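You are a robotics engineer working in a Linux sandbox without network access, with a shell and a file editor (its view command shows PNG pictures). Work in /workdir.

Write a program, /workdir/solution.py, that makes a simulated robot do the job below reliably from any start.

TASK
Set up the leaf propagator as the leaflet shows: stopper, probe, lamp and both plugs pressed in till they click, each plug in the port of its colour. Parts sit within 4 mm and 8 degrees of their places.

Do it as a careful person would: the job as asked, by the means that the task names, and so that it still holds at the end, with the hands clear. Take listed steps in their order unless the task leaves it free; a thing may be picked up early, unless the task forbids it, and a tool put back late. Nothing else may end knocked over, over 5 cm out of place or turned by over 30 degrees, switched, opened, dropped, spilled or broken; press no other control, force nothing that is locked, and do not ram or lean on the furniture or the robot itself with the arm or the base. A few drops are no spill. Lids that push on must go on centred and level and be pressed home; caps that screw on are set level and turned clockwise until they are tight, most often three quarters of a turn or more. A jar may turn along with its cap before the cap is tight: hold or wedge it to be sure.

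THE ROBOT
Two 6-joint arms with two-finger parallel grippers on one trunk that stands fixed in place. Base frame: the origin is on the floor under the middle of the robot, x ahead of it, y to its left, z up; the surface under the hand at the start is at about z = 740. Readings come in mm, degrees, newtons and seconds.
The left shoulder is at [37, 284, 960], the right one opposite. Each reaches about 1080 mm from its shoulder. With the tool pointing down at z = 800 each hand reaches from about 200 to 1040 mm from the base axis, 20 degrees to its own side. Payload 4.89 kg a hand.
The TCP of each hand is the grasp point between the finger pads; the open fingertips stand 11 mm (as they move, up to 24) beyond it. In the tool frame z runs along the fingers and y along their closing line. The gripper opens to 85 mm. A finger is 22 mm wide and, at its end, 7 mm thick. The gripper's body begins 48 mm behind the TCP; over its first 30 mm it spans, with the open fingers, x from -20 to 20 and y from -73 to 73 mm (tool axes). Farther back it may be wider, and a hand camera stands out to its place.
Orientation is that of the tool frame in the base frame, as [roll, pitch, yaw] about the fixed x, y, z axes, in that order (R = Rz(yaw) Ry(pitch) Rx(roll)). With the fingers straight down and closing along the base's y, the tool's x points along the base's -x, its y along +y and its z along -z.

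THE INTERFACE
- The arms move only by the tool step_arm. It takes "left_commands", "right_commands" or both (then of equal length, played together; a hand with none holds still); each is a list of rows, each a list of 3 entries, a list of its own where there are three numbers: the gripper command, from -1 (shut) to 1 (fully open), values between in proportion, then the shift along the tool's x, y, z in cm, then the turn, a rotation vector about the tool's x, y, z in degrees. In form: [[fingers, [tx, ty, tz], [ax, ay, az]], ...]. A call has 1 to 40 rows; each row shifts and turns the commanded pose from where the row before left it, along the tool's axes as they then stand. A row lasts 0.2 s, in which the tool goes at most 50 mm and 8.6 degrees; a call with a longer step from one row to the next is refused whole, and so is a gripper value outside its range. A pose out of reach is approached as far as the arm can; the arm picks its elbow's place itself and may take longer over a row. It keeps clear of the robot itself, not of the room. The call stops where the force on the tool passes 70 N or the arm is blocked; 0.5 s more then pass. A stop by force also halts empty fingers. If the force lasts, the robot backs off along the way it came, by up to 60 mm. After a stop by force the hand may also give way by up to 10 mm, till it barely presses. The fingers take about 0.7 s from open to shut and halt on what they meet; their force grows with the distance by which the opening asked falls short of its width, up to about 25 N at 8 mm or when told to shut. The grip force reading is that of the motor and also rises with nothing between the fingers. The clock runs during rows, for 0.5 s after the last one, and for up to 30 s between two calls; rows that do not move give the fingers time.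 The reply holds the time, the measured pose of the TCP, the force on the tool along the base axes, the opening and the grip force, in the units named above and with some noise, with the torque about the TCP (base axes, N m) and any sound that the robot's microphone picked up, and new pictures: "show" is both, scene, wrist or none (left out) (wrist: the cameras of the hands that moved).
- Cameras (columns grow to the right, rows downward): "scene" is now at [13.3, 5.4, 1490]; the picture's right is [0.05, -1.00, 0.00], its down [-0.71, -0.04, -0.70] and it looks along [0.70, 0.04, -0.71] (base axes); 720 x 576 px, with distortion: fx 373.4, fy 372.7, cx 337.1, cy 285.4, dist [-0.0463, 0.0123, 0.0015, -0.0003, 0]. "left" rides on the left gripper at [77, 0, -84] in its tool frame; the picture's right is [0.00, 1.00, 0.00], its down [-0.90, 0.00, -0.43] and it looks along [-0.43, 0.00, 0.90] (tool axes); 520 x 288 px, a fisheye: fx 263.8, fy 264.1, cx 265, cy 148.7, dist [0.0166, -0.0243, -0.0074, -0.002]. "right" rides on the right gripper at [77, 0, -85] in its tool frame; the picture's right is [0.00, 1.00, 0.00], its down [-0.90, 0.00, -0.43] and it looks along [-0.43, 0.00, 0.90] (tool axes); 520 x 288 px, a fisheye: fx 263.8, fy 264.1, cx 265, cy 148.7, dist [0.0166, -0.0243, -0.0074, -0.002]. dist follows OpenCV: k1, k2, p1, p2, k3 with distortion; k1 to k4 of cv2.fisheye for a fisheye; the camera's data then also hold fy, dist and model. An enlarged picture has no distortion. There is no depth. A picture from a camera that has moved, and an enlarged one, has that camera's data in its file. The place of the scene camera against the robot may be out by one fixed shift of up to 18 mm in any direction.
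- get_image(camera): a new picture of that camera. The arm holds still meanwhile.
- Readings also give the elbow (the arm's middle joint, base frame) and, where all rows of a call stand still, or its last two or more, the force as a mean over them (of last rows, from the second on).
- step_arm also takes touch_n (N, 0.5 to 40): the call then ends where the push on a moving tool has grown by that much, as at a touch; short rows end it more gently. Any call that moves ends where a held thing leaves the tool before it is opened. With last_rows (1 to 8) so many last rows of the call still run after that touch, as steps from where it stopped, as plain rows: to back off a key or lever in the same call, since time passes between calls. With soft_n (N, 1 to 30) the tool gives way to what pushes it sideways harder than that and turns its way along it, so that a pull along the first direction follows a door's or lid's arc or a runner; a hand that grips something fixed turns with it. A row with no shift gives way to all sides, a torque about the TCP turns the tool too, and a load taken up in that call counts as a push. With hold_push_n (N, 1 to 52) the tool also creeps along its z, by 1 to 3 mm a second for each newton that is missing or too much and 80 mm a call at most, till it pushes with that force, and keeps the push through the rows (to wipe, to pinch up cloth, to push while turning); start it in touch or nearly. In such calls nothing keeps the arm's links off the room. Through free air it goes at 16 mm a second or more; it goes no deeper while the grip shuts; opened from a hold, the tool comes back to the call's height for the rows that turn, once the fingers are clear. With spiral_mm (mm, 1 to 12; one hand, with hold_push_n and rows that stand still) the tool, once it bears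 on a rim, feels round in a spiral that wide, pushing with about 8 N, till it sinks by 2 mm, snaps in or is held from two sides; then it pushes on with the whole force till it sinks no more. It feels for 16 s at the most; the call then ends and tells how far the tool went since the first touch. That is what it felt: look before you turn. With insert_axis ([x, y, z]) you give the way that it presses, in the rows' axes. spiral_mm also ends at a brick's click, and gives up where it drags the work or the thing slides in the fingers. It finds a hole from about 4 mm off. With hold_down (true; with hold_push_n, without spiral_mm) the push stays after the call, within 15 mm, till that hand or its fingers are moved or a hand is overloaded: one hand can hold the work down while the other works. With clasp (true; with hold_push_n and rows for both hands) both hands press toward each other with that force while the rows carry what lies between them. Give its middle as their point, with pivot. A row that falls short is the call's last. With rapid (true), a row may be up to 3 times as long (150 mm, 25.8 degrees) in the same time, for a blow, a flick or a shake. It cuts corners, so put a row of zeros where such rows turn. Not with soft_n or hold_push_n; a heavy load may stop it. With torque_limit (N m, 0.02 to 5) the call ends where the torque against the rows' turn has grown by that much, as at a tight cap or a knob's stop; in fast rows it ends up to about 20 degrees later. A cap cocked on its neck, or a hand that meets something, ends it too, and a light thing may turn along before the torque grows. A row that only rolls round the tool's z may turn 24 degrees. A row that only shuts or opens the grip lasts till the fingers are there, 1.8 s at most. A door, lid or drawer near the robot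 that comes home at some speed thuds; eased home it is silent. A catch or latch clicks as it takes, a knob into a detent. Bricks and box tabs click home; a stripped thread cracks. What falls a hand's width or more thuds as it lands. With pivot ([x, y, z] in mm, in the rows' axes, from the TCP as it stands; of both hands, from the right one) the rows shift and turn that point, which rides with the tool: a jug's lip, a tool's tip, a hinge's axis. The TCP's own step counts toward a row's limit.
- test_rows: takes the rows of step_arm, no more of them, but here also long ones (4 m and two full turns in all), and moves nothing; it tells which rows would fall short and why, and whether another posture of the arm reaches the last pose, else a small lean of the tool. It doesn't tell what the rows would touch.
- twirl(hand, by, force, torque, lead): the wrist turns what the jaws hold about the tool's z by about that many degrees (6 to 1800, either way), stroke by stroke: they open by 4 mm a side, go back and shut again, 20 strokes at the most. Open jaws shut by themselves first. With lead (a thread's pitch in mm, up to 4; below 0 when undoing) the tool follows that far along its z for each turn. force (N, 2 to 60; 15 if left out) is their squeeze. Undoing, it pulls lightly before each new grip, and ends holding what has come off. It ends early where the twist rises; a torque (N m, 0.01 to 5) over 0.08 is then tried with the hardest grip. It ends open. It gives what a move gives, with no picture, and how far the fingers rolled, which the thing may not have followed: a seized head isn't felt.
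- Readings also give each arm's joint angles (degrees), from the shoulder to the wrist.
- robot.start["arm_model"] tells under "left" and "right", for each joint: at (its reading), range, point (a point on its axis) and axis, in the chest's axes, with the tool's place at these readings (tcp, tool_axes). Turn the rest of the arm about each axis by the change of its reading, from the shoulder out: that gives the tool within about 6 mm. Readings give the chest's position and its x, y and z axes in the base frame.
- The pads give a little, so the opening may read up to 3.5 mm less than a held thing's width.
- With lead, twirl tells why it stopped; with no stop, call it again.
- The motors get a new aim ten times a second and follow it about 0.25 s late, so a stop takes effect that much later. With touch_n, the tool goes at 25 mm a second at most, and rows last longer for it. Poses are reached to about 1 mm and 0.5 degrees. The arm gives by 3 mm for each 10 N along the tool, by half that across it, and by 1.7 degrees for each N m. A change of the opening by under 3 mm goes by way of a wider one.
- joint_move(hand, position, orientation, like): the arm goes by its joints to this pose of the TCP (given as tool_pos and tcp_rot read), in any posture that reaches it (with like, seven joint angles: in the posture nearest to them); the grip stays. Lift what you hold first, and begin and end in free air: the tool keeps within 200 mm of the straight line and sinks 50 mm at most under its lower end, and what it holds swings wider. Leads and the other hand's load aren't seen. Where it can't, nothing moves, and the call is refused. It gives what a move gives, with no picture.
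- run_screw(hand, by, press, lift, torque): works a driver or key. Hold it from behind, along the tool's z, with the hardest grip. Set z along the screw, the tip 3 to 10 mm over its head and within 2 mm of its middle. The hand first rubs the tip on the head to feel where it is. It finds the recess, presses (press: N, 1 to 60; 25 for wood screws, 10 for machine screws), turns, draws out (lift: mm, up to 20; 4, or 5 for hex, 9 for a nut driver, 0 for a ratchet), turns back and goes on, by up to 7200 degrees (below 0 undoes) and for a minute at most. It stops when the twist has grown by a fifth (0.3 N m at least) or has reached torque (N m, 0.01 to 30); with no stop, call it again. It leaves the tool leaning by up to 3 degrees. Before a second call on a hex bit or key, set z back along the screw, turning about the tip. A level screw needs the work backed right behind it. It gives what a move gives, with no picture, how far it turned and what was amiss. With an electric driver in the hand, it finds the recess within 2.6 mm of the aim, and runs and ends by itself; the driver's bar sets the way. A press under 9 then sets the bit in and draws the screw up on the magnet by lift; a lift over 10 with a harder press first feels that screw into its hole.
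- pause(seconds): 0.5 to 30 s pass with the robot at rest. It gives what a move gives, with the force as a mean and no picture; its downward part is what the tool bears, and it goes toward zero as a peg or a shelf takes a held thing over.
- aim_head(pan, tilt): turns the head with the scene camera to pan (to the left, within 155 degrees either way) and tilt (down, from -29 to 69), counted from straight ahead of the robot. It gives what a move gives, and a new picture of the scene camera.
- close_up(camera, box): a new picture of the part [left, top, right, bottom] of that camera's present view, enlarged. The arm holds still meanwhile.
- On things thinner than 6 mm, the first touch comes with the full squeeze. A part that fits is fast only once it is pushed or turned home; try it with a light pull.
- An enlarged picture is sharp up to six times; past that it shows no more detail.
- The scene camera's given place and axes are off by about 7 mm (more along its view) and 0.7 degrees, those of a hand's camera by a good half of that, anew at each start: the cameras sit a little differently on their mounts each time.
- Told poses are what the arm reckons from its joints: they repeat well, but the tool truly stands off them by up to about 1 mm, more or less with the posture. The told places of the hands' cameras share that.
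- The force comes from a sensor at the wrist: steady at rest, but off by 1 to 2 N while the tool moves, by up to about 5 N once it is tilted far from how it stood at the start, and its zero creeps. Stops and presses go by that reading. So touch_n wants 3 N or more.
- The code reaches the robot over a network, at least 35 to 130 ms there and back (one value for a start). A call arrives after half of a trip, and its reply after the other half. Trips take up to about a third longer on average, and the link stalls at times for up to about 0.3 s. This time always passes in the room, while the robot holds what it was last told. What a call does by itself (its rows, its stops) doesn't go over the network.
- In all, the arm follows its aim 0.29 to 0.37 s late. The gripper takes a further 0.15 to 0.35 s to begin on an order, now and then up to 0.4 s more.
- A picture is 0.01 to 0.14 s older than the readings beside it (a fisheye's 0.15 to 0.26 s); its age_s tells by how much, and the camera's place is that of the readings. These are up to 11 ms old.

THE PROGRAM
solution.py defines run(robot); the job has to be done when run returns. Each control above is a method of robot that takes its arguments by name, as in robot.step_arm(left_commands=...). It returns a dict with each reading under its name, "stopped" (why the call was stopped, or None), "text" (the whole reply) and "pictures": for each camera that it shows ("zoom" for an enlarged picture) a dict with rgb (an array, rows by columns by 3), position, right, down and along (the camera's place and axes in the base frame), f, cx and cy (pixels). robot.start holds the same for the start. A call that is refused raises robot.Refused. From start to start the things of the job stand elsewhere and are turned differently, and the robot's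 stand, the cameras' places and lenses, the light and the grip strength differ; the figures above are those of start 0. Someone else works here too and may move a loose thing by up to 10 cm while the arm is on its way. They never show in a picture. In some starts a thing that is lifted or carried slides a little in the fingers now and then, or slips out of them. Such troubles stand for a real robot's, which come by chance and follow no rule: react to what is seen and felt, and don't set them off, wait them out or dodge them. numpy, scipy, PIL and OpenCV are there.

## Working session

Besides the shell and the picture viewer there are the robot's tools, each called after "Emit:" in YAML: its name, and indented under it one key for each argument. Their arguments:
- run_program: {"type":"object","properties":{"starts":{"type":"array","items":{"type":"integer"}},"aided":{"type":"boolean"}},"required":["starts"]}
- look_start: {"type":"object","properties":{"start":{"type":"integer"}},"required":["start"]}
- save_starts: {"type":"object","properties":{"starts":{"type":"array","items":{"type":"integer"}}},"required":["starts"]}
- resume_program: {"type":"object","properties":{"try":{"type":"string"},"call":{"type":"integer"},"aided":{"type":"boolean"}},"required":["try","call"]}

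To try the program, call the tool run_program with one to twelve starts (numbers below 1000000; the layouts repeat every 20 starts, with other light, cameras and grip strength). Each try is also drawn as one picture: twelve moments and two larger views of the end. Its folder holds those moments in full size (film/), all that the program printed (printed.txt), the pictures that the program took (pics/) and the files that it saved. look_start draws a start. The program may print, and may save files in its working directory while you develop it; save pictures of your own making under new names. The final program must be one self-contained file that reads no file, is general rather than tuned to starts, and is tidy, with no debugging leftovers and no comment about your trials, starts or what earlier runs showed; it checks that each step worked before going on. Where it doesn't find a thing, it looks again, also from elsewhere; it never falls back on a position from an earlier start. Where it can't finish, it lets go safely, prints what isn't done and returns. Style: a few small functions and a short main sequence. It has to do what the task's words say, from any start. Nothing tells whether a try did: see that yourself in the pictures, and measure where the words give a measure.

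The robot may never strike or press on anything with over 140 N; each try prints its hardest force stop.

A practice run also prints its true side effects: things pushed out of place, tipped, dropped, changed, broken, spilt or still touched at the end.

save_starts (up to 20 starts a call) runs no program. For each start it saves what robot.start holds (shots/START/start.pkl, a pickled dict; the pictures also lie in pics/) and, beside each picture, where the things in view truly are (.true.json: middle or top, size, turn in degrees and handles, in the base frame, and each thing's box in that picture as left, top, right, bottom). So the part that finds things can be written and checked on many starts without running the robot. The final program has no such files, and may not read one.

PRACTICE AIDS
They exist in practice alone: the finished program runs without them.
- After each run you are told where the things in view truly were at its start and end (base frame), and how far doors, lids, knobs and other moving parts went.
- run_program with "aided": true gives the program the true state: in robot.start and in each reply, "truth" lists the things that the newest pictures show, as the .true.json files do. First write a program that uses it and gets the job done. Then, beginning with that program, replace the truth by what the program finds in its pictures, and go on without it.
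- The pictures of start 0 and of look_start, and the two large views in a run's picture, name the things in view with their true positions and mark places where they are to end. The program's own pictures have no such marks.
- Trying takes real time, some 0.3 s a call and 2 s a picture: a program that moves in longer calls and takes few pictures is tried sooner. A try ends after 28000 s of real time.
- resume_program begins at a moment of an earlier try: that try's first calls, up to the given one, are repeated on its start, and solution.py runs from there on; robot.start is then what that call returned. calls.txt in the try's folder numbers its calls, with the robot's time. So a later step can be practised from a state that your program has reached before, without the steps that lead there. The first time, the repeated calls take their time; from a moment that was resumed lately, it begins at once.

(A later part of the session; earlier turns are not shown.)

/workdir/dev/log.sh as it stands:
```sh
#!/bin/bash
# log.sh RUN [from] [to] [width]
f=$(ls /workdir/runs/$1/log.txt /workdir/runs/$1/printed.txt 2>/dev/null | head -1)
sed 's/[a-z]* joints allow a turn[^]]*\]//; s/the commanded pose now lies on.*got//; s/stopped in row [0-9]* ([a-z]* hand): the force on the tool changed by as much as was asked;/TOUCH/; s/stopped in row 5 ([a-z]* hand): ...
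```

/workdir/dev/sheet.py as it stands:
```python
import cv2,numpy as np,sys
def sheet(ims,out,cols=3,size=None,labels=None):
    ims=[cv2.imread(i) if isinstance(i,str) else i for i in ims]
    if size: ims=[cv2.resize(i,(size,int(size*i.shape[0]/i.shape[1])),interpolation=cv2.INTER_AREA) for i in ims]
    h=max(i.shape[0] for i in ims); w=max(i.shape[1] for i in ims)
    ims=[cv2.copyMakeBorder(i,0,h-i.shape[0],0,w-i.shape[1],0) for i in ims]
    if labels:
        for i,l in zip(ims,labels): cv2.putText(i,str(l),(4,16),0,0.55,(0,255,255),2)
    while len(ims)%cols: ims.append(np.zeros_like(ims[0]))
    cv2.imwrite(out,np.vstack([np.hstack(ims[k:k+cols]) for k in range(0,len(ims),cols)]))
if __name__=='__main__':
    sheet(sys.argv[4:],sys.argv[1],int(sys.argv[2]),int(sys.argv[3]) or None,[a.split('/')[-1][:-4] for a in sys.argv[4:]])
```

Emit:
run_program:
  starts: [102,105,107,109,110,114]

```text
start 102: the program ran to its end; ended at 700 s after 342 calls; force stops 0; side effects: none; picture: runs/023_start102/film.png
truly, at the start (base frame, mm): cell grid middle [826.0, 122.0, 750.0], turned 138.0 degrees; leaf cutting cell middle [354.0, 417.0, 765.0], turned 166.0 degrees; leaf cutting cell middle [564.0, 379.0, 765.0], turned 66.0 degrees; leaf cutting cell middle [408.0, 138.0, 765.0], turned 42.0 degrees; leaf cutting cell middle [339.0, 238.0, 765.0], turned -164.0 degrees; clear dome middle [801.0, 365.0, 780.0], turned 86.0 degrees; vent stopper middle [677.0, -442.0, 774.0], turned -87.0 degrees; blue probe middle [671.0, -108.0, 749.0], turned 74.0 degrees; grow lamp middle [591.0, -216.0, 835.0], turned -87.0 degrees; yellow plug middle [634.0, -284.0, 779.0], turned -87.0 degrees; blue plug middle [641.0, -404.0, 779.0], turned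 -87.0 degrees; probe lead middle [647.0, -269.0, 778.0]; parts block middle [649.0, -326.0, 756.0], turned -87.0 degrees; propagator leaflet middle [853.0, -265.0, 873.0], turned -96.0 degrees; lamp lead middle [543.0, -262.0, 755.0]; propagator base middle [598.0, 35.0, 755.0], turned -90.0 degrees
truly, at the end (base frame, mm): cell grid middle [586.0, 70.0, 762.0], turned -180.0 degrees; leaf cutting cell middle [616.0, 102.0, 777.0], turned 180.0 degrees; leaf cutting cell middle [617.0, 40.0, 777.0], turned 90.0 degrees; leaf cutting cell middle [555.0, 101.0, 777.0], turned 90.0 degrees; leaf cutting cell middle [555.0, 39.0, 777.0], turned -180.0 degrees; clear dome middle [585.0, 70.0, 802.0], turned -90.0 degrees; vent stopper middle [585.0, 110.0, 835.0], turned -87.0 degrees; blue probe middle [585.0, 30.0, 835.0], turned 81.0 degrees; grow lamp middle [616.0, 70.0, 835.0], turned -90.0 degrees; yellow plug middle [630.0, -42.0, 777.0], turned -135.0 degrees; blue plug middle [555.0, -43.0, 777.0], turned -29.0 degrees; parts block middle [648.0, -326.0, 756.0], turned -87.0 degrees
342 Not done: nothing

start 105: the program ran to its end; ended at 684 s after 321 calls; force stops 0; side effects: none; picture: runs/023_start105/film.png
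truly, at the start (base frame, mm): cell grid middle [862.0, 73.0, 750.0], turned -32.0 degrees; leaf cutting cell middle [594.0, 407.0, 765.0], turned -5.0 degrees; leaf cutting cell middle [486.0, 467.0, 765.0], turned 125.0 degrees; leaf cutting cell middle [477.0, 233.0, 765.0], turned 112.0 degrees; leaf cutting cell middle [699.0, 161.0, 765.0], turned 132.0 degrees; clear dome middle [898.0, 342.0, 780.0], turned 48.0 degrees; vent stopper middle [725.0, -474.0, 774.0], turned -104.0 degrees; blue probe middle [840.0, -79.0, 749.0], turned -133.0 degrees; grow lamp middle [711.0, -233.0, 835.0], turned -104.0 degrees; yellow plug middle [731.0, -310.0, 779.0], turned -104.0 degrees; blue plug middle [702.0, -426.0, 779.0], turned -104.0 degrees; lamp lead middle [651.0, -262.0, 755.0]; probe lead middle [725.0, -247.0, 749.0]; parts block middle [733.0, -354.0, 756.0], turned -104.0 degrees; propagator leaflet middle [918.0, -355.0, 873.0], turned -90.0 degrees; propagator base middle [649.0, -15.0, 755.0], turned -90.0 degrees
truly, at the end (base frame, mm): cell grid middle [634.0, 20.0, 762.0], turned 0.0 degrees; leaf cutting cell middle [666.0, 50.0, 777.0], turned 0.0 degrees; leaf cutting cell middle [603.0, 51.0, 777.0], turned 90.0 degrees; leaf cutting cell middle [666.0, -11.0, 777.0], turned 90.0 degrees; leaf cutting cell middle [604.0, -10.0, 777.0], turned 91.0 degrees; clear dome middle [636.0, 21.0, 802.0], turned -90.0 degrees; vent stopper middle [636.0, 61.0, 835.0], turned -99.0 degrees; blue probe middle [636.0, -19.0, 835.0], turned -155.0 degrees; grow lamp middle [667.0, 20.0, 835.0], turned -90.0 degrees; yellow plug middle [681.0, -93.0, 777.0], turned -136.0 degrees; blue plug middle [605.0, -94.0, 779.0], turned -59.0 degrees
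321 Not done: nothing

start 107: the program ran to its end; ended at 1331 s after 626 calls; force stops 1, the hardest at 95 N; side effects: none; picture: runs/023_start107/film.png
truly, at the start (base frame, mm): cell grid middle [845.0, 237.0, 750.0], turned 110.0 degrees; leaf cutting cell middle [546.0, 544.0, 765.0], turned 69.0 degrees; leaf cutting cell middle [435.0, 344.0, 765.0], turned -106.0 degrees; leaf cutting cell middle [423.0, 97.0, 765.0], turned -16.0 degrees; leaf cutting cell middle [596.0, 230.0, 765.0], turned -25.0 degrees; clear dome middle [801.0, 469.0, 780.0], turned 23.0 degrees; vent stopper middle [714.0, -405.0, 774.0], turned -93.0 degrees; blue probe middle [780.0, -27.0, 748.0], turned -157.0 degrees; grow lamp middle [655.0, -171.0, 835.0], turned -93.0 degrees; yellow plug middle [690.0, -243.0, 779.0], turned -93.0 degrees; blue plug middle [683.0, -363.0, 779.0], turned -93.0 degrees; lamp lead middle [602.0, -210.0, 755.0]; probe lead middle [669.0, -189.0, 755.0]; parts block middle [700.0, -286.0, 756.0], turned -93.0 degrees; propagator base middle [599.0, 35.0, 755.0], turned -90.0 degrees
truly, at the end (base frame, mm): cell grid middle [665.0, 198.0, 762.0], turned 62.0 degrees; leaf cutting cell middle [623.0, 184.0, 777.0], turned -28.0 degrees; leaf cutting cell middle [675.0, 156.0, 777.0], turned -118.0 degrees; leaf cutting cell middle [705.0, 210.0, 777.0], turned -28.0 degrees; leaf cutting cell middle [651.0, 239.0, 777.0], turned -28.0 degrees; clear dome middle [538.0, 73.0, 792.0], turned -32.0 degrees; vent stopper middle [514.0, 101.0, 755.0], turned -41.0 degrees; blue probe middle [581.0, 59.0, 767.0], turned 69.0 degrees; grow lamp middle [694.0, 184.0, 835.0], turned -119.0 degrees; yellow plug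 middle [590.0, -140.0, 747.0], turned -79.0 degrees; blue plug middle [466.0, -201.0, 747.0], turned 116.0 degrees; probe lead middle [519.0, -73.0, 758.0]; parts block middle [677.0, -209.0, 756.0], turned -77.0 degrees; lamp lead middle [596.0, 44.0, 761.0]; propagator base middle [662.0, 162.0, 755.0], turned -118.0 degrees
216 Trying again: the fingers did not close on the blue plug
241 Trying again: the right hand fell short: stopped in row 15 (right hand
279 Trying again: the lamp is not where it was
321 Trying again: the blue plug did not go in
344 Trying again: the right hand fell short: stopped in row 5 (right hand)
373 Trying again: the blue plug is not where it was
380 Trying again: the blue plug is not where it was
387 Trying again: the blue plug is not where it was
392 Trying again: the right hand fell short: None
404 Trying again: the right hand fell short: stopped in row 6 (right hand)
433 Trying again: the blue plug has turned too far in the fingers
452 Trying again: the right hand fell short: None
495 Trying again: the blue plug did not go in
516 Trying again: the blue plug has turned too far in the fingers
554 Trying again: the blue plug has turned too far in the fingers
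583 Trying again: the blue plug has turned too far in the fingers
626 Trying again: the blue plug did not go in
626 Trying again: no clear way for the right hand
626 Stopped: the blue plug could not be put in its place
626 Not done: blue plug, yellow plug

start 109: the program ran to its end; ended at 677 s after 339 calls; force stops 0; side effects: none; picture: runs/023_start109/film.png
truly, at the start (base frame, mm): cell grid middle [824.0, 103.0, 750.0], turned 97.0 degrees; leaf cutting cell middle [472.0, 356.0, 765.0], turned -20.0 degrees; leaf cutting cell middle [626.0, 484.0, 765.0], turned -79.0 degrees; leaf cutting cell middle [642.0, 242.0, 765.0], turned -93.0 degrees; leaf cutting cell middle [682.0, 352.0, 765.0], turned 165.0 degrees; clear dome middle [864.0, 333.0, 780.0], turned 58.0 degrees; vent stopper middle [689.0, -415.0, 774.0], turned -92.0 degrees; blue probe middle [504.0, -128.0, 749.0], turned -57.0 degrees; grow lamp middle [625.0, -183.0, 835.0], turned -92.0 degrees; yellow plug middle [662.0, -254.0, 779.0], turned -92.0 degrees; blue plug middle [657.0, -374.0, 779.0], turned -92.0 degrees; lamp lead middle [573.0, -223.0, 755.0]; probe lead middle [557.0, -298.0, 749.0]; parts block middle [672.0, -297.0, 756.0], turned -92.0 degrees; propagator base middle [649.0, -15.0, 755.0], turned -90.0 degrees
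truly, at the end (base frame, mm): cell grid middle [635.0, 19.0, 762.0], turned 90.0 degrees; leaf cutting cell middle [605.0, -12.0, 777.0], turned 0.0 degrees; leaf cutting cell middle [666.0, -11.0, 777.0], turned -91.0 degrees; leaf cutting cell middle [604.0, 50.0, 777.0], turned -90.0 degrees; leaf cutting cell middle [667.0, 51.0, 777.0], turned -180.0 degrees; clear dome middle [636.0, 20.0, 802.0], turned -90.0 degrees; vent stopper middle [636.0, 60.0, 835.0], turned -92.0 degrees; blue probe middle [635.0, -20.0, 835.0], turned 14.0 degrees; grow lamp middle [667.0, 20.0, 835.0], turned -90.0 degrees; yellow plug middle [680.0, -93.0, 777.0], turned -151.0 degrees; blue plug middle [604.0, -93.0, 778.0], turned -178.0 degrees
86 Trying again: the left hand fell short: stopped in row 16 (left hand):
339 Not done: nothing

start 110: the program ran to its end; ended at 782 s after 401 calls; force stops 0; side effects: none; picture: runs/023_start110/film.png
truly, at the start (base frame, mm): cell grid middle [899.0, 109.0, 750.0], turned -92.0 degrees; leaf cutting cell middle [394.0, 259.0, 765.0], turned 43.0 degrees; leaf cutting cell middle [899.0, 234.0, 765.0], turned 132.0 degrees; leaf cutting cell middle [553.0, 206.0, 765.0], turned -174.0 degrees; leaf cutting cell middle [533.0, 386.0, 765.0], turned -56.0 degrees; clear dome middle [686.0, 284.0, 780.0], turned 93.0 degrees; vent stopper middle [674.0, -392.0, 774.0], turned -96.0 degrees; blue probe middle [679.0, -491.0, 748.0], turned 156.0 degrees; grow lamp middle [624.0, -156.0, 835.0], turned -96.0 degrees; yellow plug middle [656.0, -229.0, 779.0], turned -96.0 degrees; blue plug middle [644.0, -349.0, 779.0], turned -96.0 degrees; lamp lead middle [569.0, -193.0, 755.0]; parts block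 middle [664.0, -273.0, 756.0], turned -96.0 degrees; propagator base middle [649.0, 35.0, 755.0], turned -90.0 degrees; propagator leaflet middle [912.0, -248.0, 873.0], turned -90.0 degrees; probe lead middle [565.0, -431.0, 751.0]
truly, at the end (base frame, mm): cell grid middle [634.0, 69.0, 762.0], turned -90.0 degrees; leaf cutting cell middle [603.0, 38.0, 777.0], turned 180.0 degrees; leaf cutting cell middle [603.0, 100.0, 777.0], turned 90.0 degrees; leaf cutting cell middle [666.0, 101.0, 777.0], turned -180.0 degrees; leaf cutting cell middle [665.0, 37.0, 777.0], turned -90.0 degrees; clear dome middle [635.0, 70.0, 802.0], turned -90.0 degrees; vent stopper middle [635.0, 110.0, 835.0], turned -97.0 degrees; blue probe middle [635.0, 30.0, 835.0], turned -168.0 degrees; grow lamp middle [667.0, 70.0, 835.0], turned -90.0 degrees; yellow plug middle [680.0, -43.0, 776.0], turned -138.0 degrees; blue plug middle [605.0, -43.0, 776.0], turned -59.0 degrees
108 Trying again: the left hand fell short: stopped in row 7 (left hand): 
206 Trying again: the cell is not where it was
401 Not done: nothing

start 114: the program ran to its end; ended at 616 s after 318 calls; force stops 0; side effects: none; picture: runs/023_start114/film.png
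truly, at the start (base frame, mm): cell grid middle [934.0, 179.0, 750.0], turned -140.0 degrees; leaf cutting cell middle [567.0, 507.0, 765.0], turned 114.0 degrees; leaf cutting cell middle [509.0, 22.0, 765.0], turned 118.0 degrees; leaf cutting cell middle [556.0, 193.0, 765.0], turned 54.0 degrees; leaf cutting cell middle [592.0, 278.0, 765.0], turned 4.0 degrees; clear dome middle [810.0, 500.0, 780.0], turned -109.0 degrees; vent stopper middle [766.0, -355.0, 774.0], turned -96.0 degrees; blue probe middle [772.0, -449.0, 748.0], turned -149.0 degrees; grow lamp middle [719.0, -119.0, 835.0], turned -96.0 degrees; yellow plug middle [750.0, -193.0, 779.0], turned -96.0 degrees; blue plug middle [737.0, -312.0, 779.0], turned -96.0 degrees; probe lead middle [661.0, -408.0, 752.0]; parts block middle [757.0, -236.0, 756.0], turned -96.0 degrees; lamp lead middle [664.0, -155.0, 755.0]; propagator base middle [699.0, 35.0, 755.0], turned -90.0 degrees; propagator leaflet middle [978.0, -221.0, 873.0], turned -89.0 degrees
truly, at the end (base frame, mm): cell grid middle [686.0, 71.0, 762.0], turned 180.0 degrees; leaf cutting cell middle [656.0, 102.0, 777.0], turned 90.0 degrees; leaf cutting cell middle [655.0, 39.0, 777.0], turned 90.0 degrees; leaf cutting cell middle [717.0, 102.0, 777.0], turned 90.0 degrees; leaf cutting cell middle [717.0, 40.0, 777.0], turned 1.0 degrees; clear dome middle [685.0, 70.0, 802.0], turned -90.0 degrees; vent stopper middle [684.0, 110.0, 835.0], turned -105.0 degrees; blue probe middle [685.0, 30.0, 835.0], turned 165.0 degrees; grow lamp middle [717.0, 70.0, 835.0], turned -90.0 degrees; yellow plug middle [730.0, -43.0, 777.0], turned -117.0 degrees; blue plug middle [655.0, -43.0, 777.0], turned -143.0 degrees
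318 Not done: nothing
```

```bash
cd /workdir/dev; ./log.sh 023_start107 195 345 210 | cut -d' ' -f1,3-; echo; ./log.sh 023_start105 275 321 200 | cut -d' ' -f1,3-
```

```text
[195 right 11 {'touch_n': 4} [579.9 116.8 862. ] F [-0.2 0.1 2.1] w 18.9 | heard: snap
[197 === install probe
[200 see probe True 0.87 [781.1 -30.1 748. ] yaw -77.6 tilt 77.1 
[200 plan probe right roll -80>-9 lean 2>75 open 24 [585.3 30.1 833.5] yaw -130.2 tilt 0.4
[203 see parts block True 0.80 [ 699.4 -285.7 740.6] yaw -93.5 tilt 0.3 
[205 see blue plug True 0.94 [ 682.3 -362. 772.9] yaw 172.8 tilt 0.1 
[205 plan blue plug right roll 0>-9 lean 20>20 open 34 [ 686.5 -302.6 772.6] yaw -173.5 tilt 0.3
[209 confirm blue plug 0.82 moved [ 1. -0.7 -1.8] tilt 0 
[213 confirm blue plug 0.48 moved [ 0.1 -0.1 -0.1] tilt 0 
[214 right 1 [ 678.7 -382.3 811.3] F [-0.8 -0.3 0.4] w 29.6 | heard: thud stops so far: 1, the hardest at 95 N stopped in row 1 (right hand): the force on the tool passed its limit at 95 N (the readings a
[215 right 1 [ 678.5 -382.8 811.3] F [-1.9 -1.5 1.1] w 39.2 | stops so far: 1, the hardest at 95 N
[216 right 8 [ 657.9 -374.8 866.4] F [-0.9 -0.1 0.4] w 38.4 | stops so far: 1, the hardest at 95 N
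[216 Trying again: the fingers did not close on the blue plug
[217 right 18 [724.7 -26.8 848.3] F [-0.8 0.1 0.4] w 38.4 | stops so far: 1, the hardest at 95 N
[219 see probe True 0.90 [777.3 -34.3 748. ] yaw -87.1 tilt 76.4 
[219 plan probe right roll -71>-9 lean 1>75 open 24 [585.3 30.1 833.5] yaw -130.2 tilt 0.4
[220 right 15 [ 631.9 -285.7 974.7] F [0.1 0.1 0.5] w 38.4 | stops so far: 1, the hardest at 95 N
[222 see parts block True 0.78 [ 698.3 -280.8 740.6] yaw -94.9 tilt 0.3 
[224 see blue plug True 0.69 [ 676. -354.7 772.7] yaw 177.1 tilt 1.0 
[224 plan blue plug right roll -4>-7 lean 19>20 open 34 [ 685. -297.3 772.7] yaw -174.9 tilt 0.3
[225 right 1 [ 632. -285.7 974.6] F [0.3 0.1 0.4] w 34.4 | stops so far: 1, the hardest at 95 N
[226 right 5 [ 642.2 -353.1 879.1] F [-1. 0.1 0.6] w 34.4 | stops so far: 1, the hardest at 95 N
[228 confirm blue plug 0.80 moved [ 3. -2. -5.5] tilt 0 
[229 right 3 [ 657.1 -358.1 835.3] F [-0.8 -0.1 0.4] w 34.4 | stops so far: 1, the hardest at 95 N
[230 right 5 {'touch_n': 6} [ 671.7 -357.3 798.5] F [-1. 0.2 0.5] w 34.4 | stops so far: 1, the hardest at 95 N
[232 confirm blue plug 0.86 moved [ 1.1 -0.3 -1.4] tilt 0 
[233 right 4 {'touch_n': 6} [ 671.2 -357.2 797.3] F [-0.8 0.7 2.6] w 34.4 | stops so far: 1, the hardest at 95 N
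[234 right 1 [ 670.7 -357.3 798.6] F [-0.5 0.1 3.1] w 14.1 | stops so far: 1, the hardest at 95 N
[235 right 7 [ 672.1 -357.3 839.5] F [-0.3 0. -4.7] w 15.7 | stops so far: 1, the hardest at 95 N
[236 right 4 [ 675.6 -297.7 846.9] F [ 0.3 -0.3 -3.8] w 15.2 | stops so far: 1, the hardest at 95 N
[238 aim blue plug 0.34 held moved [ 1.1 -0.2 -2.8] [ 0. -25.5 -0. ] holder 0.02 moved [0. 0. 0.] 
[239 right 15 [ 691.3 -296.3 822.6] F [0.4 0.1 0.4] w 0.0 | stops so far: 1, the hardest at 95 N stopped in row 15 (right hand): the held thing left the tool
[240 right 1 [ 691.2 -296.5 822.7] F [ 0.4 -0.2 0.4] w 9.9 | stops so far: 1, the hardest at 95 N
[241 right 8 [ 697.3 -296.5 883. ] F [0.3 0.4 0.4] w 9.9 | stops so far: 1, the hardest at 95 N
[241 Trying again: the right hand fell short: stopped in row 15 (right hand): the held thing left the tool
[242 right 18 [722.1 -31.2 848.6] F [-0.9 0. 0.5] w 9.9 | stops so far: 1, the hardest at 95 N
[244 see probe True 0.90 [777.2 -34.5 748. ] yaw -88.4 tilt 76.9 
[244 plan probe right roll -70>-9 lean 2>75 open 24 [585.3 30.1 833.5] yaw -130.2 tilt 0.4
[245 right 1 [722.1 -31.3 848.7] F [-1.2 0. 0.8] w 24.0 | stops so far: 1, the hardest at 95 N
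[246 right 17 [776.5 1.6 855.6] F [ 0.1 -0.4 0.8] w 24.0 | stops so far: 1, the hardest at 95 N
[248 confirm probe 0.88 moved [-0.8 0.1 0.8] tilt 78 
[249 right 2 [775.9 0.6 815.4] F [ 0.2 -0.4 0.9] w 24.0 | stops so far: 1, the hardest at 95 N
[250 right 5 {'touch_n': 6} [775.9 -0.5 775.5] F [-0.3 -0.3 0.9] w 24.0 | stops so far: 1, the hardest at 95 N
[252 confirm probe 0.87 moved [ 0.3 -0.1 -0.3] tilt 78 
[253 right 1 [775.9 -0.5 775.5] F [ 0. -0.4 0.9] w 16.0 | stops so far: 1, the hardest at 95 N
[254 right 8 [775.9 -1.2 829.3] F [-0.8 -0.4 -0.4] w 16.0 | stops so far: 1, the hardest at 95 N
[255 right 33 [572.1 16.1 926.8] F [-0.5 0.9 -1.6] w 15.7 | stops so far: 1, the hardest at 95 N
[257 aim probe 0.47 held moved [-0.1 -0.3 0. ] [ 0. -0.1 -0.1] holder 0.47 moved [-1.2 -0.3 -0.1] 
[258 right 6 [571.6 15. 900.7] F [-0.6 1. -1.4] w 15.7 | stops so far: 1, the hardest at 95 N
[259 right 17 {'touch_n': 4} [571.3 15. 877.6] F [-0.8 0.8 -2.2] w 15.7 | stops so far: 1, the hardest at 95 N TOUCH 
[260 right 5 {'hold_push_n': 20, , 'spiral_mm': 4} [571.1 13.5 868. ] F [-0.5 1.1 -2.1] w 15.7 | went: [0.3, -1.3, -8.7] the right forearm leant on something, up to 88 N heard: snap , the hardest at 95 N 
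[261 right 1 [571.2 13.4 868. ] F [-0.5 0.9 -1.2] w 24.3 | the right forearm leant on something, up to 32 N , the hardest at 95 N
[262 right 8 [532.6 -31.2 877.6] F [-0.6 0.9 -2. ] w 24.3 | the right forearm leant on something, up to 6 N , the hardest at 95 N
[262 === install lamp
[263 right 29 [ 645.2 -222.5 1020.8] F [ 0. -0.1 0.3] w 24.3 | , the hardest at 95 N
[265 see lamp False 0.01 [ 715. -175.2 772.5] yaw -93.2 tilt 1.7 
[267 see lamp True 0.45 [680.2 -89.3 762.7] yaw -75.8 tilt 4.5 
[269 see lamp True 0.61 [ 678.3 -112.2 762.1] yaw -77.4 tilt 4.7 
[269 plan lamp right roll 5>29 lean 5>0 open 42 [675.6 70.5 770.2] yaw -90.1 tilt 0.0
[270 right 1 [ 645.2 -222.5 1020.8] F [-0.2 -0.1 0.3] w 42.4 | , the hardest at 95 N
[271 right 14 [680.1 -92.9 986.8] F [-0.2 -0.6 0.9] w 42.4 | , the hardest at 95 N
[273 confirm lamp 0.66 moved [-7.1 -4.4 -0.9] tilt 5 
[274 right 2 [ 686.3 -104.7 945.4] F [ 0.2 -0.4 0.8] w 42.4 | , the hardest at 95 N
[275 right 5 {'touch_n': 6} [ 684.8 -108.1 906.8] F [-0.1 -0.3 0.6] w 42.4 | , the hardest at 95 N
[277 confirm lamp 0.00 moved [0. 0. 0.] tilt 5 
[278 right 1 [ 684.8 -108.1 906.8] F [ 0.3 -0.5 0.6] w 51.5 | , the hardest at 95 N
[279 right 8 [ 688.5 -105. 967.5] F [ 0.4 -0.2 0.4] w 51.5 | , the hardest at 95 N
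[279 Trying again: the lamp is not where it was
[281 see lamp True 0.92 [ 675.1 -127.4 771.7] yaw -79.4 tilt 7.1 
[281 plan lamp right roll 8>29 lean 7>0 open 42 [675.6 70.5 770.2] yaw -90.1 tilt 0.0
[282 right 1 [ 688.5 -105. 967.4] F [ 0.3 -0.1 0.1] w 42.4 | , the hardest at 95 N
[283 right 3 [679.3 -98. 995.6] F [-0.1 -0.1 0.2] w 42.4 | , the hardest at 95 N
[285 confirm lamp 0.76 moved [9.1 2.4 1.1] tilt 7 
[286 right 2 [ 675.5 -103.8 957.9] F [0.1 0.2 0.3] w 42.4 | , the hardest at 95 N
[287 right 6 {'touch_n': 6} [ 679.1 -107.5 918.2] F [-0.1 -0.3 0.8] w 42.4 | , the hardest at 95 N
[289 confirm lamp 0.94 moved [-4.6 16.6 -0.5] tilt 2 
[290 right 1 [ 679.1 -107. 918.6] F [-0.3 1.9 0.8] w 24.3 | , the hardest at 95 N
[291 right 8 [ 679.3 -107.6 968.3] F [-0.1 -0.1 -0.4] w 22.1 | , the hardest at 95 N
[292 right 9 [681. 70.4 965.4] F [-0.1 -0.5 -0.4] w 22.1 | , the hardest at 95 N
[294 aim lamp 0.72 held moved [ 0.3 0.1 -0.3] [ 0.1 0.2 -0.1] holder 0.84 moved [-0.6 -0.1 0.1] 
[295 right 5 [680.8 70.4 941.7] F [-0.2 -0.3 0.1] w 22.1 | , the hardest at 95 N
[296 right 30 {'touch_n': 4} [679.8 70. 940. ] F [ 0.2 0.1 -0.4] w 22.1 | , the hardest at 95 N
[297 right 2 [679.6 69.3 940.9] F [ 0.2 0.2 -0.1] w 22.1 | , the hardest at 95 N
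[298 right 15 {'touch_n': 4} [680.9 69.9 915.8] F [ 3.1 -1.1 -0.2] w 22.1 | heard: snap , the hardest at 95 N TOUCH 
[299 right 1 [679.7 71.2 916.8] F [0. 0.1 0.4] w 31.2 | , the hardest at 95 N
[300 right 7 [679.2 70.4 976.3] F [0.1 0. 0.2] w 31.2 | , the hardest at 95 N
[300 === install blue plug
[301 right 10 [ 671.3 -297.3 853.2] F [0.3 0. 0.5] w 31.2 | , the hardest at 95 N
[303 see blue plug True 0.78 [ 689.8 -279.4 779. ] yaw -97.8 tilt 72.0 
[303 plan blue plug right roll -70>-52 lean 22>50 open 22 [554.7 -42.9 770.2] yaw -110.0 tilt 0.0
[304 right 1 [ 671.3 -297. 853.2] F [ 0.2 -0.1 0.5] w 22.1 | , the hardest at 95 N
[305 right 14 [ 697.9 -222.6 881.8] F [-0.1 -0.8 0.9] w 22.1 | , the hardest at 95 N
[307 confirm blue plug 0.84 moved [-0.8 -1.2 0.6] tilt 89 
[308 right 6 [ 705.9 -223.7 829.3] F [ 0.5 -1. 1.6] w 22.1 | , the hardest at 95 N
[309 right 5 {'touch_n': 6} [ 698.2 -247.2 798.6] F [ 0.7 -0.4 1.4] w 22.1 | , the hardest at 95 N
[311 confirm blue plug 0.51 moved [-0.1 -0.1 0.1] tilt 89 
[312 right 1 [ 698.1 -247.2 798.6] F [ 0.5 -0.6 1.2] w 13.6 | , the hardest at 95 N
[313 right 7 [ 698.6 -247.7 841.7] F [ 0.3 -0.9 1.1] w 14.1 | , the hardest at 95 N
[314 right 22 [548.5 -59.8 849. ] F [-0.2 0.7 -1.1] w 13.6 | , the hardest at 95 N
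[316 aim blue plug 0.23 held moved [ 0.6 -0. 0.3] [ 0. 0.2 -0. ] holder 0.83 moved [ 0.4 0. -0. ] 
[317 right 6 [549.4 -60.2 824.2] F [-0.5 0.9 -1.2] w 13.6 | , the hardest at 95 N
[318 right 12 {'touch_n': 4} [549.3 -60.2 819.1] F [-0.3 0.9 -0.7] w 13.6 | , the hardest at 95 N TOUCH 
[319 right 5 {'hold_push_n': 20, , 'spiral_mm': 4} [550.8 -62.9 816.5] F [ 0.1 0.5 -1.1] w 0.0 | went: [2.0, -2.5, -2.1] , the hardest at 95 N the held thing left the tool
[320 right 1 [550.8 -62.9 816.5] F [ 0. 0.8 -1.2] w 9.9 | , the hardest at 95 N
[321 right 8 [ 534.8 -106.4 855.2] F [ 0. 0.9 -1.3] w 9.9 | , the hardest at 95 N
[321 Trying again: the blue plug did not go in
[323 see blue plug False 0.00 [557. -45.7 740. ] yaw -109.7 tilt 0.1 
[325 see blue plug False 0.00 [557. -45.7 740. ] yaw -109.7 tilt 0.1 
[326 right 18 [515.5 -60.8 916. ] F [-0.1 -0.2 0.2] w 9.9 | , the hardest at 95 N
[328 see blue plug False 0.00 [557. -45.7 740. ] yaw -109.7 tilt 0.1 
[330 see blue plug False 0.00 [557. -45.7 740. ] yaw -109.7 tilt 0.1 
[331 right 14 [523. 14.7 982.2] F [ 0. -0.1 0.2] w 9.9 | , the hardest at 95 N
[334 right 14 [530.2 -31. 946.9] F [0.1 0. 0.5] w 9.9 | , the hardest at 95 N
[336 see blue plug True 0.89 [573.5 -26.5 777. ] yaw -83.0 tilt 90.0 
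[336 plan blue plug None
[336 plan blue plug right roll 94>14 lean 40>58 open 22 [ 501. -226. 746.3] yaw -30.0 tilt 72.1
[337 right 1 [530.2 -30.9 946.9] F [0.1 0.2 0.3] w 22.1 | , the hardest at 95 N
[338 right 19 [580.5 -74.2 857.2] F [ 0.6 0.5 -0.7] w 22.1 | , the hardest at 95 N
[340 confirm blue plug 0.68 moved [-0. 0. 0.] tilt 90 
[341 right 2 [576.5 -48.5 825.4] F [ 0.4 0.4 -0.9] w 22.1 | , the hardest at 95 N
[342 right 5 {'touch_n': 6} [573.6 -25. 798.8] F [ 1.5 -0.7 2.4] w 22.4 | , the hardest at 95 N TOUCH 
[343 right 1 [573.3 -24.2 798.3] F [ 0.3 0.2 -0.5] w 31.7 | , the hardest at 95 N
[344 right 8 [579. -61.9 844.9] F [ 0.7 0.5 -1.2] w 31.7 | , the hardest at 95 N
[344 Trying again: the right hand fell short: TOUCH 
[345 right 19 [479.8 -54.5 920.7] F [-0.4 0.3 -0.2] w 31.7 | , the hardest at 95 N

[279 aim blue plug 0.28 held moved [ 0.3 -0. 0.1] [ 0. 0. -0.] holder 0.90 moved [0.1 0.7 0. ] 
[281 right 12 {'touch_n': 4} [599.1 -97.8 807.2] F [ 0.1 0.2 -2.7] w 14.0 | TOUCH 
[282 right 5 {'hold_push_n': 20, , 'spiral_mm': 4} [596.6 -99.6 800.2] F [-2.8 5.8 6.7] w 13.7 | went: [-2.4, -1.9, -5.6]
[285 aim blue plug 0.28 held moved [-1.2 0. -1. ] [-0. -0.2 0. ] holder 0.86 moved [ 0.3 -0.6 -0. ] 
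[287 right 30 {'touch_n': 4} [599.8 -98.6 816.8] F [ 0.5 0.6 -0.3] w 13.7 | 
[289 right 12 {'touch_n': 4} [598.8 -98.5 811.6] F [ 0.5 -0.3 0.5] w 13.7 | TOUCH 
[290 right 5 {'hold_push_n': 20, , 'spiral_mm': 6} [ 597. -100.3 800.2] F [1.4 0.4 1.7] w 13.7 | went: [-1.7, -1.7, -11.0] it sank and bears again, or is held from two sides
[294 see blue plug True 0.78 [605.9 -92.9 771.6] yaw -153.6 tilt 1.8 
[297 right 10 {'touch_n': 4} [605.3 -93.2 822. ] F [1.1 0.5 1.7] w 0.0 | TOUCH 
[298 right 5 {'hold_push_n': 25, } [605.7 -92.4 821. ] F [-2. -0.4 24.3] w 0.0 | heard: snap
[299 === install yellow plug
[302 see yellow plug True 0.95 [ 731.7 -309.5 773.1] yaw 132.3 tilt 0.7 
[302 plan yellow plug right roll -113>-91 lean 20>20 open 34 [681.1 -92.7 770.3] yaw 130.4 tilt 0.1
[306 confirm yellow plug 0.82 moved [ 0.4 -0. -0.7] tilt 0 
[310 confirm yellow plug 0.76 moved [ 0. -0. -0.2] tilt 0 
[315 aim yellow plug 0.43 held moved [-0.4 -0. -0.3] [-0. -0.1 0. ] holder 0.86 moved [-0.3 -0.2 -0.1] 
[317 right 12 {'touch_n': 4} [ 682. -101.5 808.6] F [ 1. -0.6 -3.6] w 14.0 | TOUCH 
[318 right 5 {'hold_push_n': 20, , 'spiral_mm': 4} [ 682.9 -102. 800.7] F [-0.3 -0.6 0.3] w 13.7 | went: [0.6, -0.6, -5.9] heard: snap it sank and bears again, or is held from two sides
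[321 Not done: nothing
[321 end
```

View /workdir/runs/023_start107/film.png

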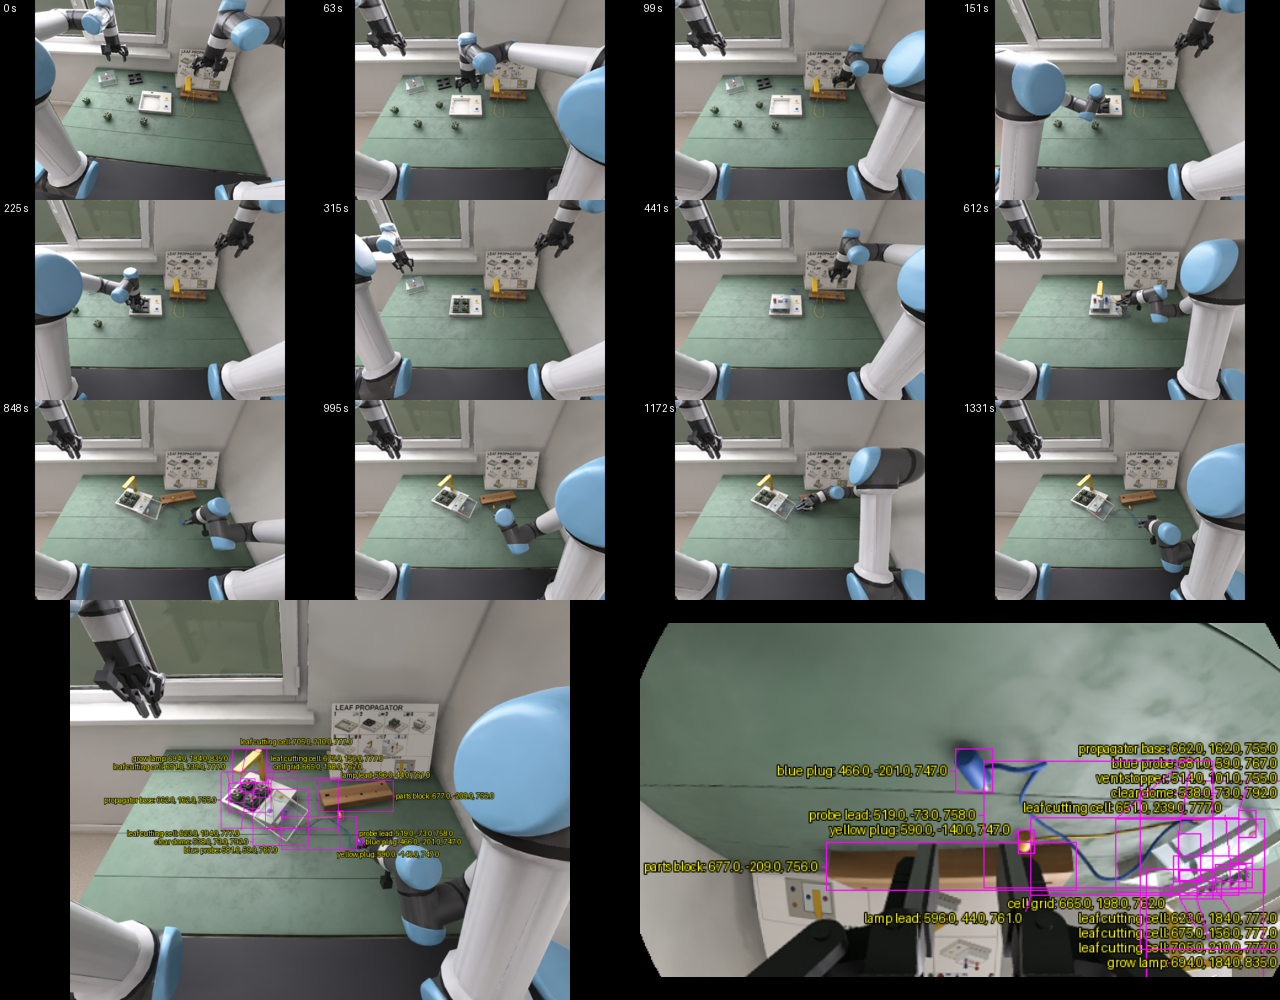

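```bash
cd /workdir/dev; sed -i "s/s#hardest press of base, trunk or arm so far: (\[0-9\]+) N stops so far: \[0-9\]+##/s#(hardest press of base, trunk or arm so far: [0-9]+ N )?stops so far: [0-9]+(, the hardest at [0-9]+ N)?##/" log.sh; ./log.sh 023_start107 345 408 190 | cut -d' ' -f1,3-; grep "^\[21[0-4] " ../runs/023_start107/log.txt | cut -c1-500; grep "^\[260 " ../runs/023_start107/log.txt | cut -c1-500; sed -n '213,216p;260,262p' ../runs/023_start107/calls.txt | cut -c1-300; cd ../runs/023_start107; python ../../dev/sheet.py /tmp/s.png 3 450 d205.jpg d209.jpg d213.jpg d224.jpg d232.jpg d238.jpg
```

```text
[347 see blue plug True 0.84 [564.7 -22.8 779. ] yaw 97.5 tilt 91.3 
[347 plan blue plug None
[347 plan blue plug right roll 84>16 lean 54>55 open 22 [ 521.1 -226.1 747. ] yaw -30.0 tilt 90.0
[351 confirm blue plug 0.61 moved [ 2. -2. 0.] tilt 88 
[355 confirm blue plug 0.45 moved [-0.2 0.4 -0. ] tilt 89 
[360 right 16 {'touch_n': 4} [ 522. -226.5 763.9] F [ 2.7 0.2 -0.9] w 14.1 |  TOUCH 
[365 see blue plug False 0.21 [ 520.7 -225.8 749.6] yaw 89.9 tilt 90.1 
[367 see blue plug True 0.90 [ 445.4 -229. 747. ] yaw -114.5 tilt 89.1 
[369 see blue plug True 0.81 [ 445.4 -229.2 747. ] yaw -115.8 tilt 88.1 
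[369 plan blue plug right roll -34>-26 lean 38>50 open 22 [555.2 -42.8 770.3] yaw -130.0 tilt 0.0
[373 confirm blue plug 0.06 moved [0. 0. 0.] tilt 88 
[373 Trying again: the blue plug is not where it was
[376 see blue plug True 0.87 [ 455.8 -232.3 747. ] yaw -58.7 tilt 89.8 
[376 plan blue plug right roll -86>-83 lean 40>50 open 22 [555.2 -42.8 770.3] yaw -90.0 tilt 0.0
[380 confirm blue plug 0.00 moved [0. 0. 0.] tilt 90 
[380 Trying again: the blue plug is not where it was
[383 see blue plug True 0.82 [ 438.7 -215.1 747. ] yaw -176.4 tilt 88.6 
[383 plan blue plug right roll 3>-5 lean 44>45 open 22 [555.2 -42.8 770.3] yaw -150.0 tilt 0.0
[387 confirm blue plug 0.07 moved [0. 0. 0.] tilt 89 
[387 Trying again: the blue plug is not where it was
[390 see blue plug True 0.85 [ 444.1 -228. 747. ] yaw -102.3 tilt 88.1 
[390 plan blue plug right roll -40>-27 lean 43>45 open 22 [555.2 -42.8 770.3] yaw -130.0 tilt 0.0
[392 Trying again: the right hand fell short: None
[393 right 15 [ 454. -154.4 824. ] F [ 0.3 -0.7 1. ] w 21.6 |  stopped in row 4 (right hand): the held thing left the tool
[396 see blue plug True 0.80 [ 457.1 -227.7 747. ] yaw 115.7 tilt 90.1 
[396 plan blue plug right roll -84>-83 lean 40>50 open 22 [555.2 -42.8 770.3] yaw -90.0 tilt 0.0
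[400 confirm blue plug 0.74 moved [-1.1 0.5 0.5] tilt 87 
[402 right 6 {'touch_n': 6} [ 438.6 -198.1 767.6] F [-1.1 -0.2 1.1] w 21.6 |  TOUCH 
[404 Trying again: the right hand fell short: TOUCH 
[407 see blue plug True 0.96 [ 456.6 -227.3 747. ] yaw -60.2 tilt 89.0 
[407 plan blue plug right roll -86>-83 lean 39>50 open 22 [555.2 -42.8 770.3] yaw -90.0 tilt 0.0
[210 658s] right 2  [ 661.1 -358.8  839.2] F [-1.5 -0.1  0.5] w 33.6 | 
[211 660s] right 5 {'touch_n': 6} [ 674.9 -361.3  801.7] F [-1.2 -0.1  0.7] w 33.6 | 
[213 662s] confirm blue plug 0.48 moved [ 0.1 -0.1 -0.1] tilt 0 
[214 666s] right 1  [ 678.7 -382.3  811.3] F [-0.8 -0.3  0.4] w 29.6 | heard: thud stops so far: 1, the hardest at 95 N stopped in row 1 (right hand): the force on the tool passed its limit at 95 N (the readings are from after the stop); the commanded pose is now the measured one
[260 889s] right 5 {'hold_push_n': 20, 'insert_axis': array([1. , 0. , 0.2]), 'spiral_mm': 4} [571.1  13.5 868. ] F [-0.5  1.1 -2.1] w 15.7 | the right tool went since the first touch: [0.3, -1.3, -8.7] the right forearm leant on something, up to 88 N heard: snap hardest press of base, trunk or arm so far: 83 N stops so far: 1, the hardest at 95 N stopped in row 5 (right hand): it sank and bears again, or is held from two sides; the commanded pose is now the measured 
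213 423.4 s close_up
214 424.8 s step_arm
215 426.1 s step_arm
216 428.4 s step_arm
260 515.6 s step_arm
261 516.9 s step_arm
262 519.1 s step_arm
```

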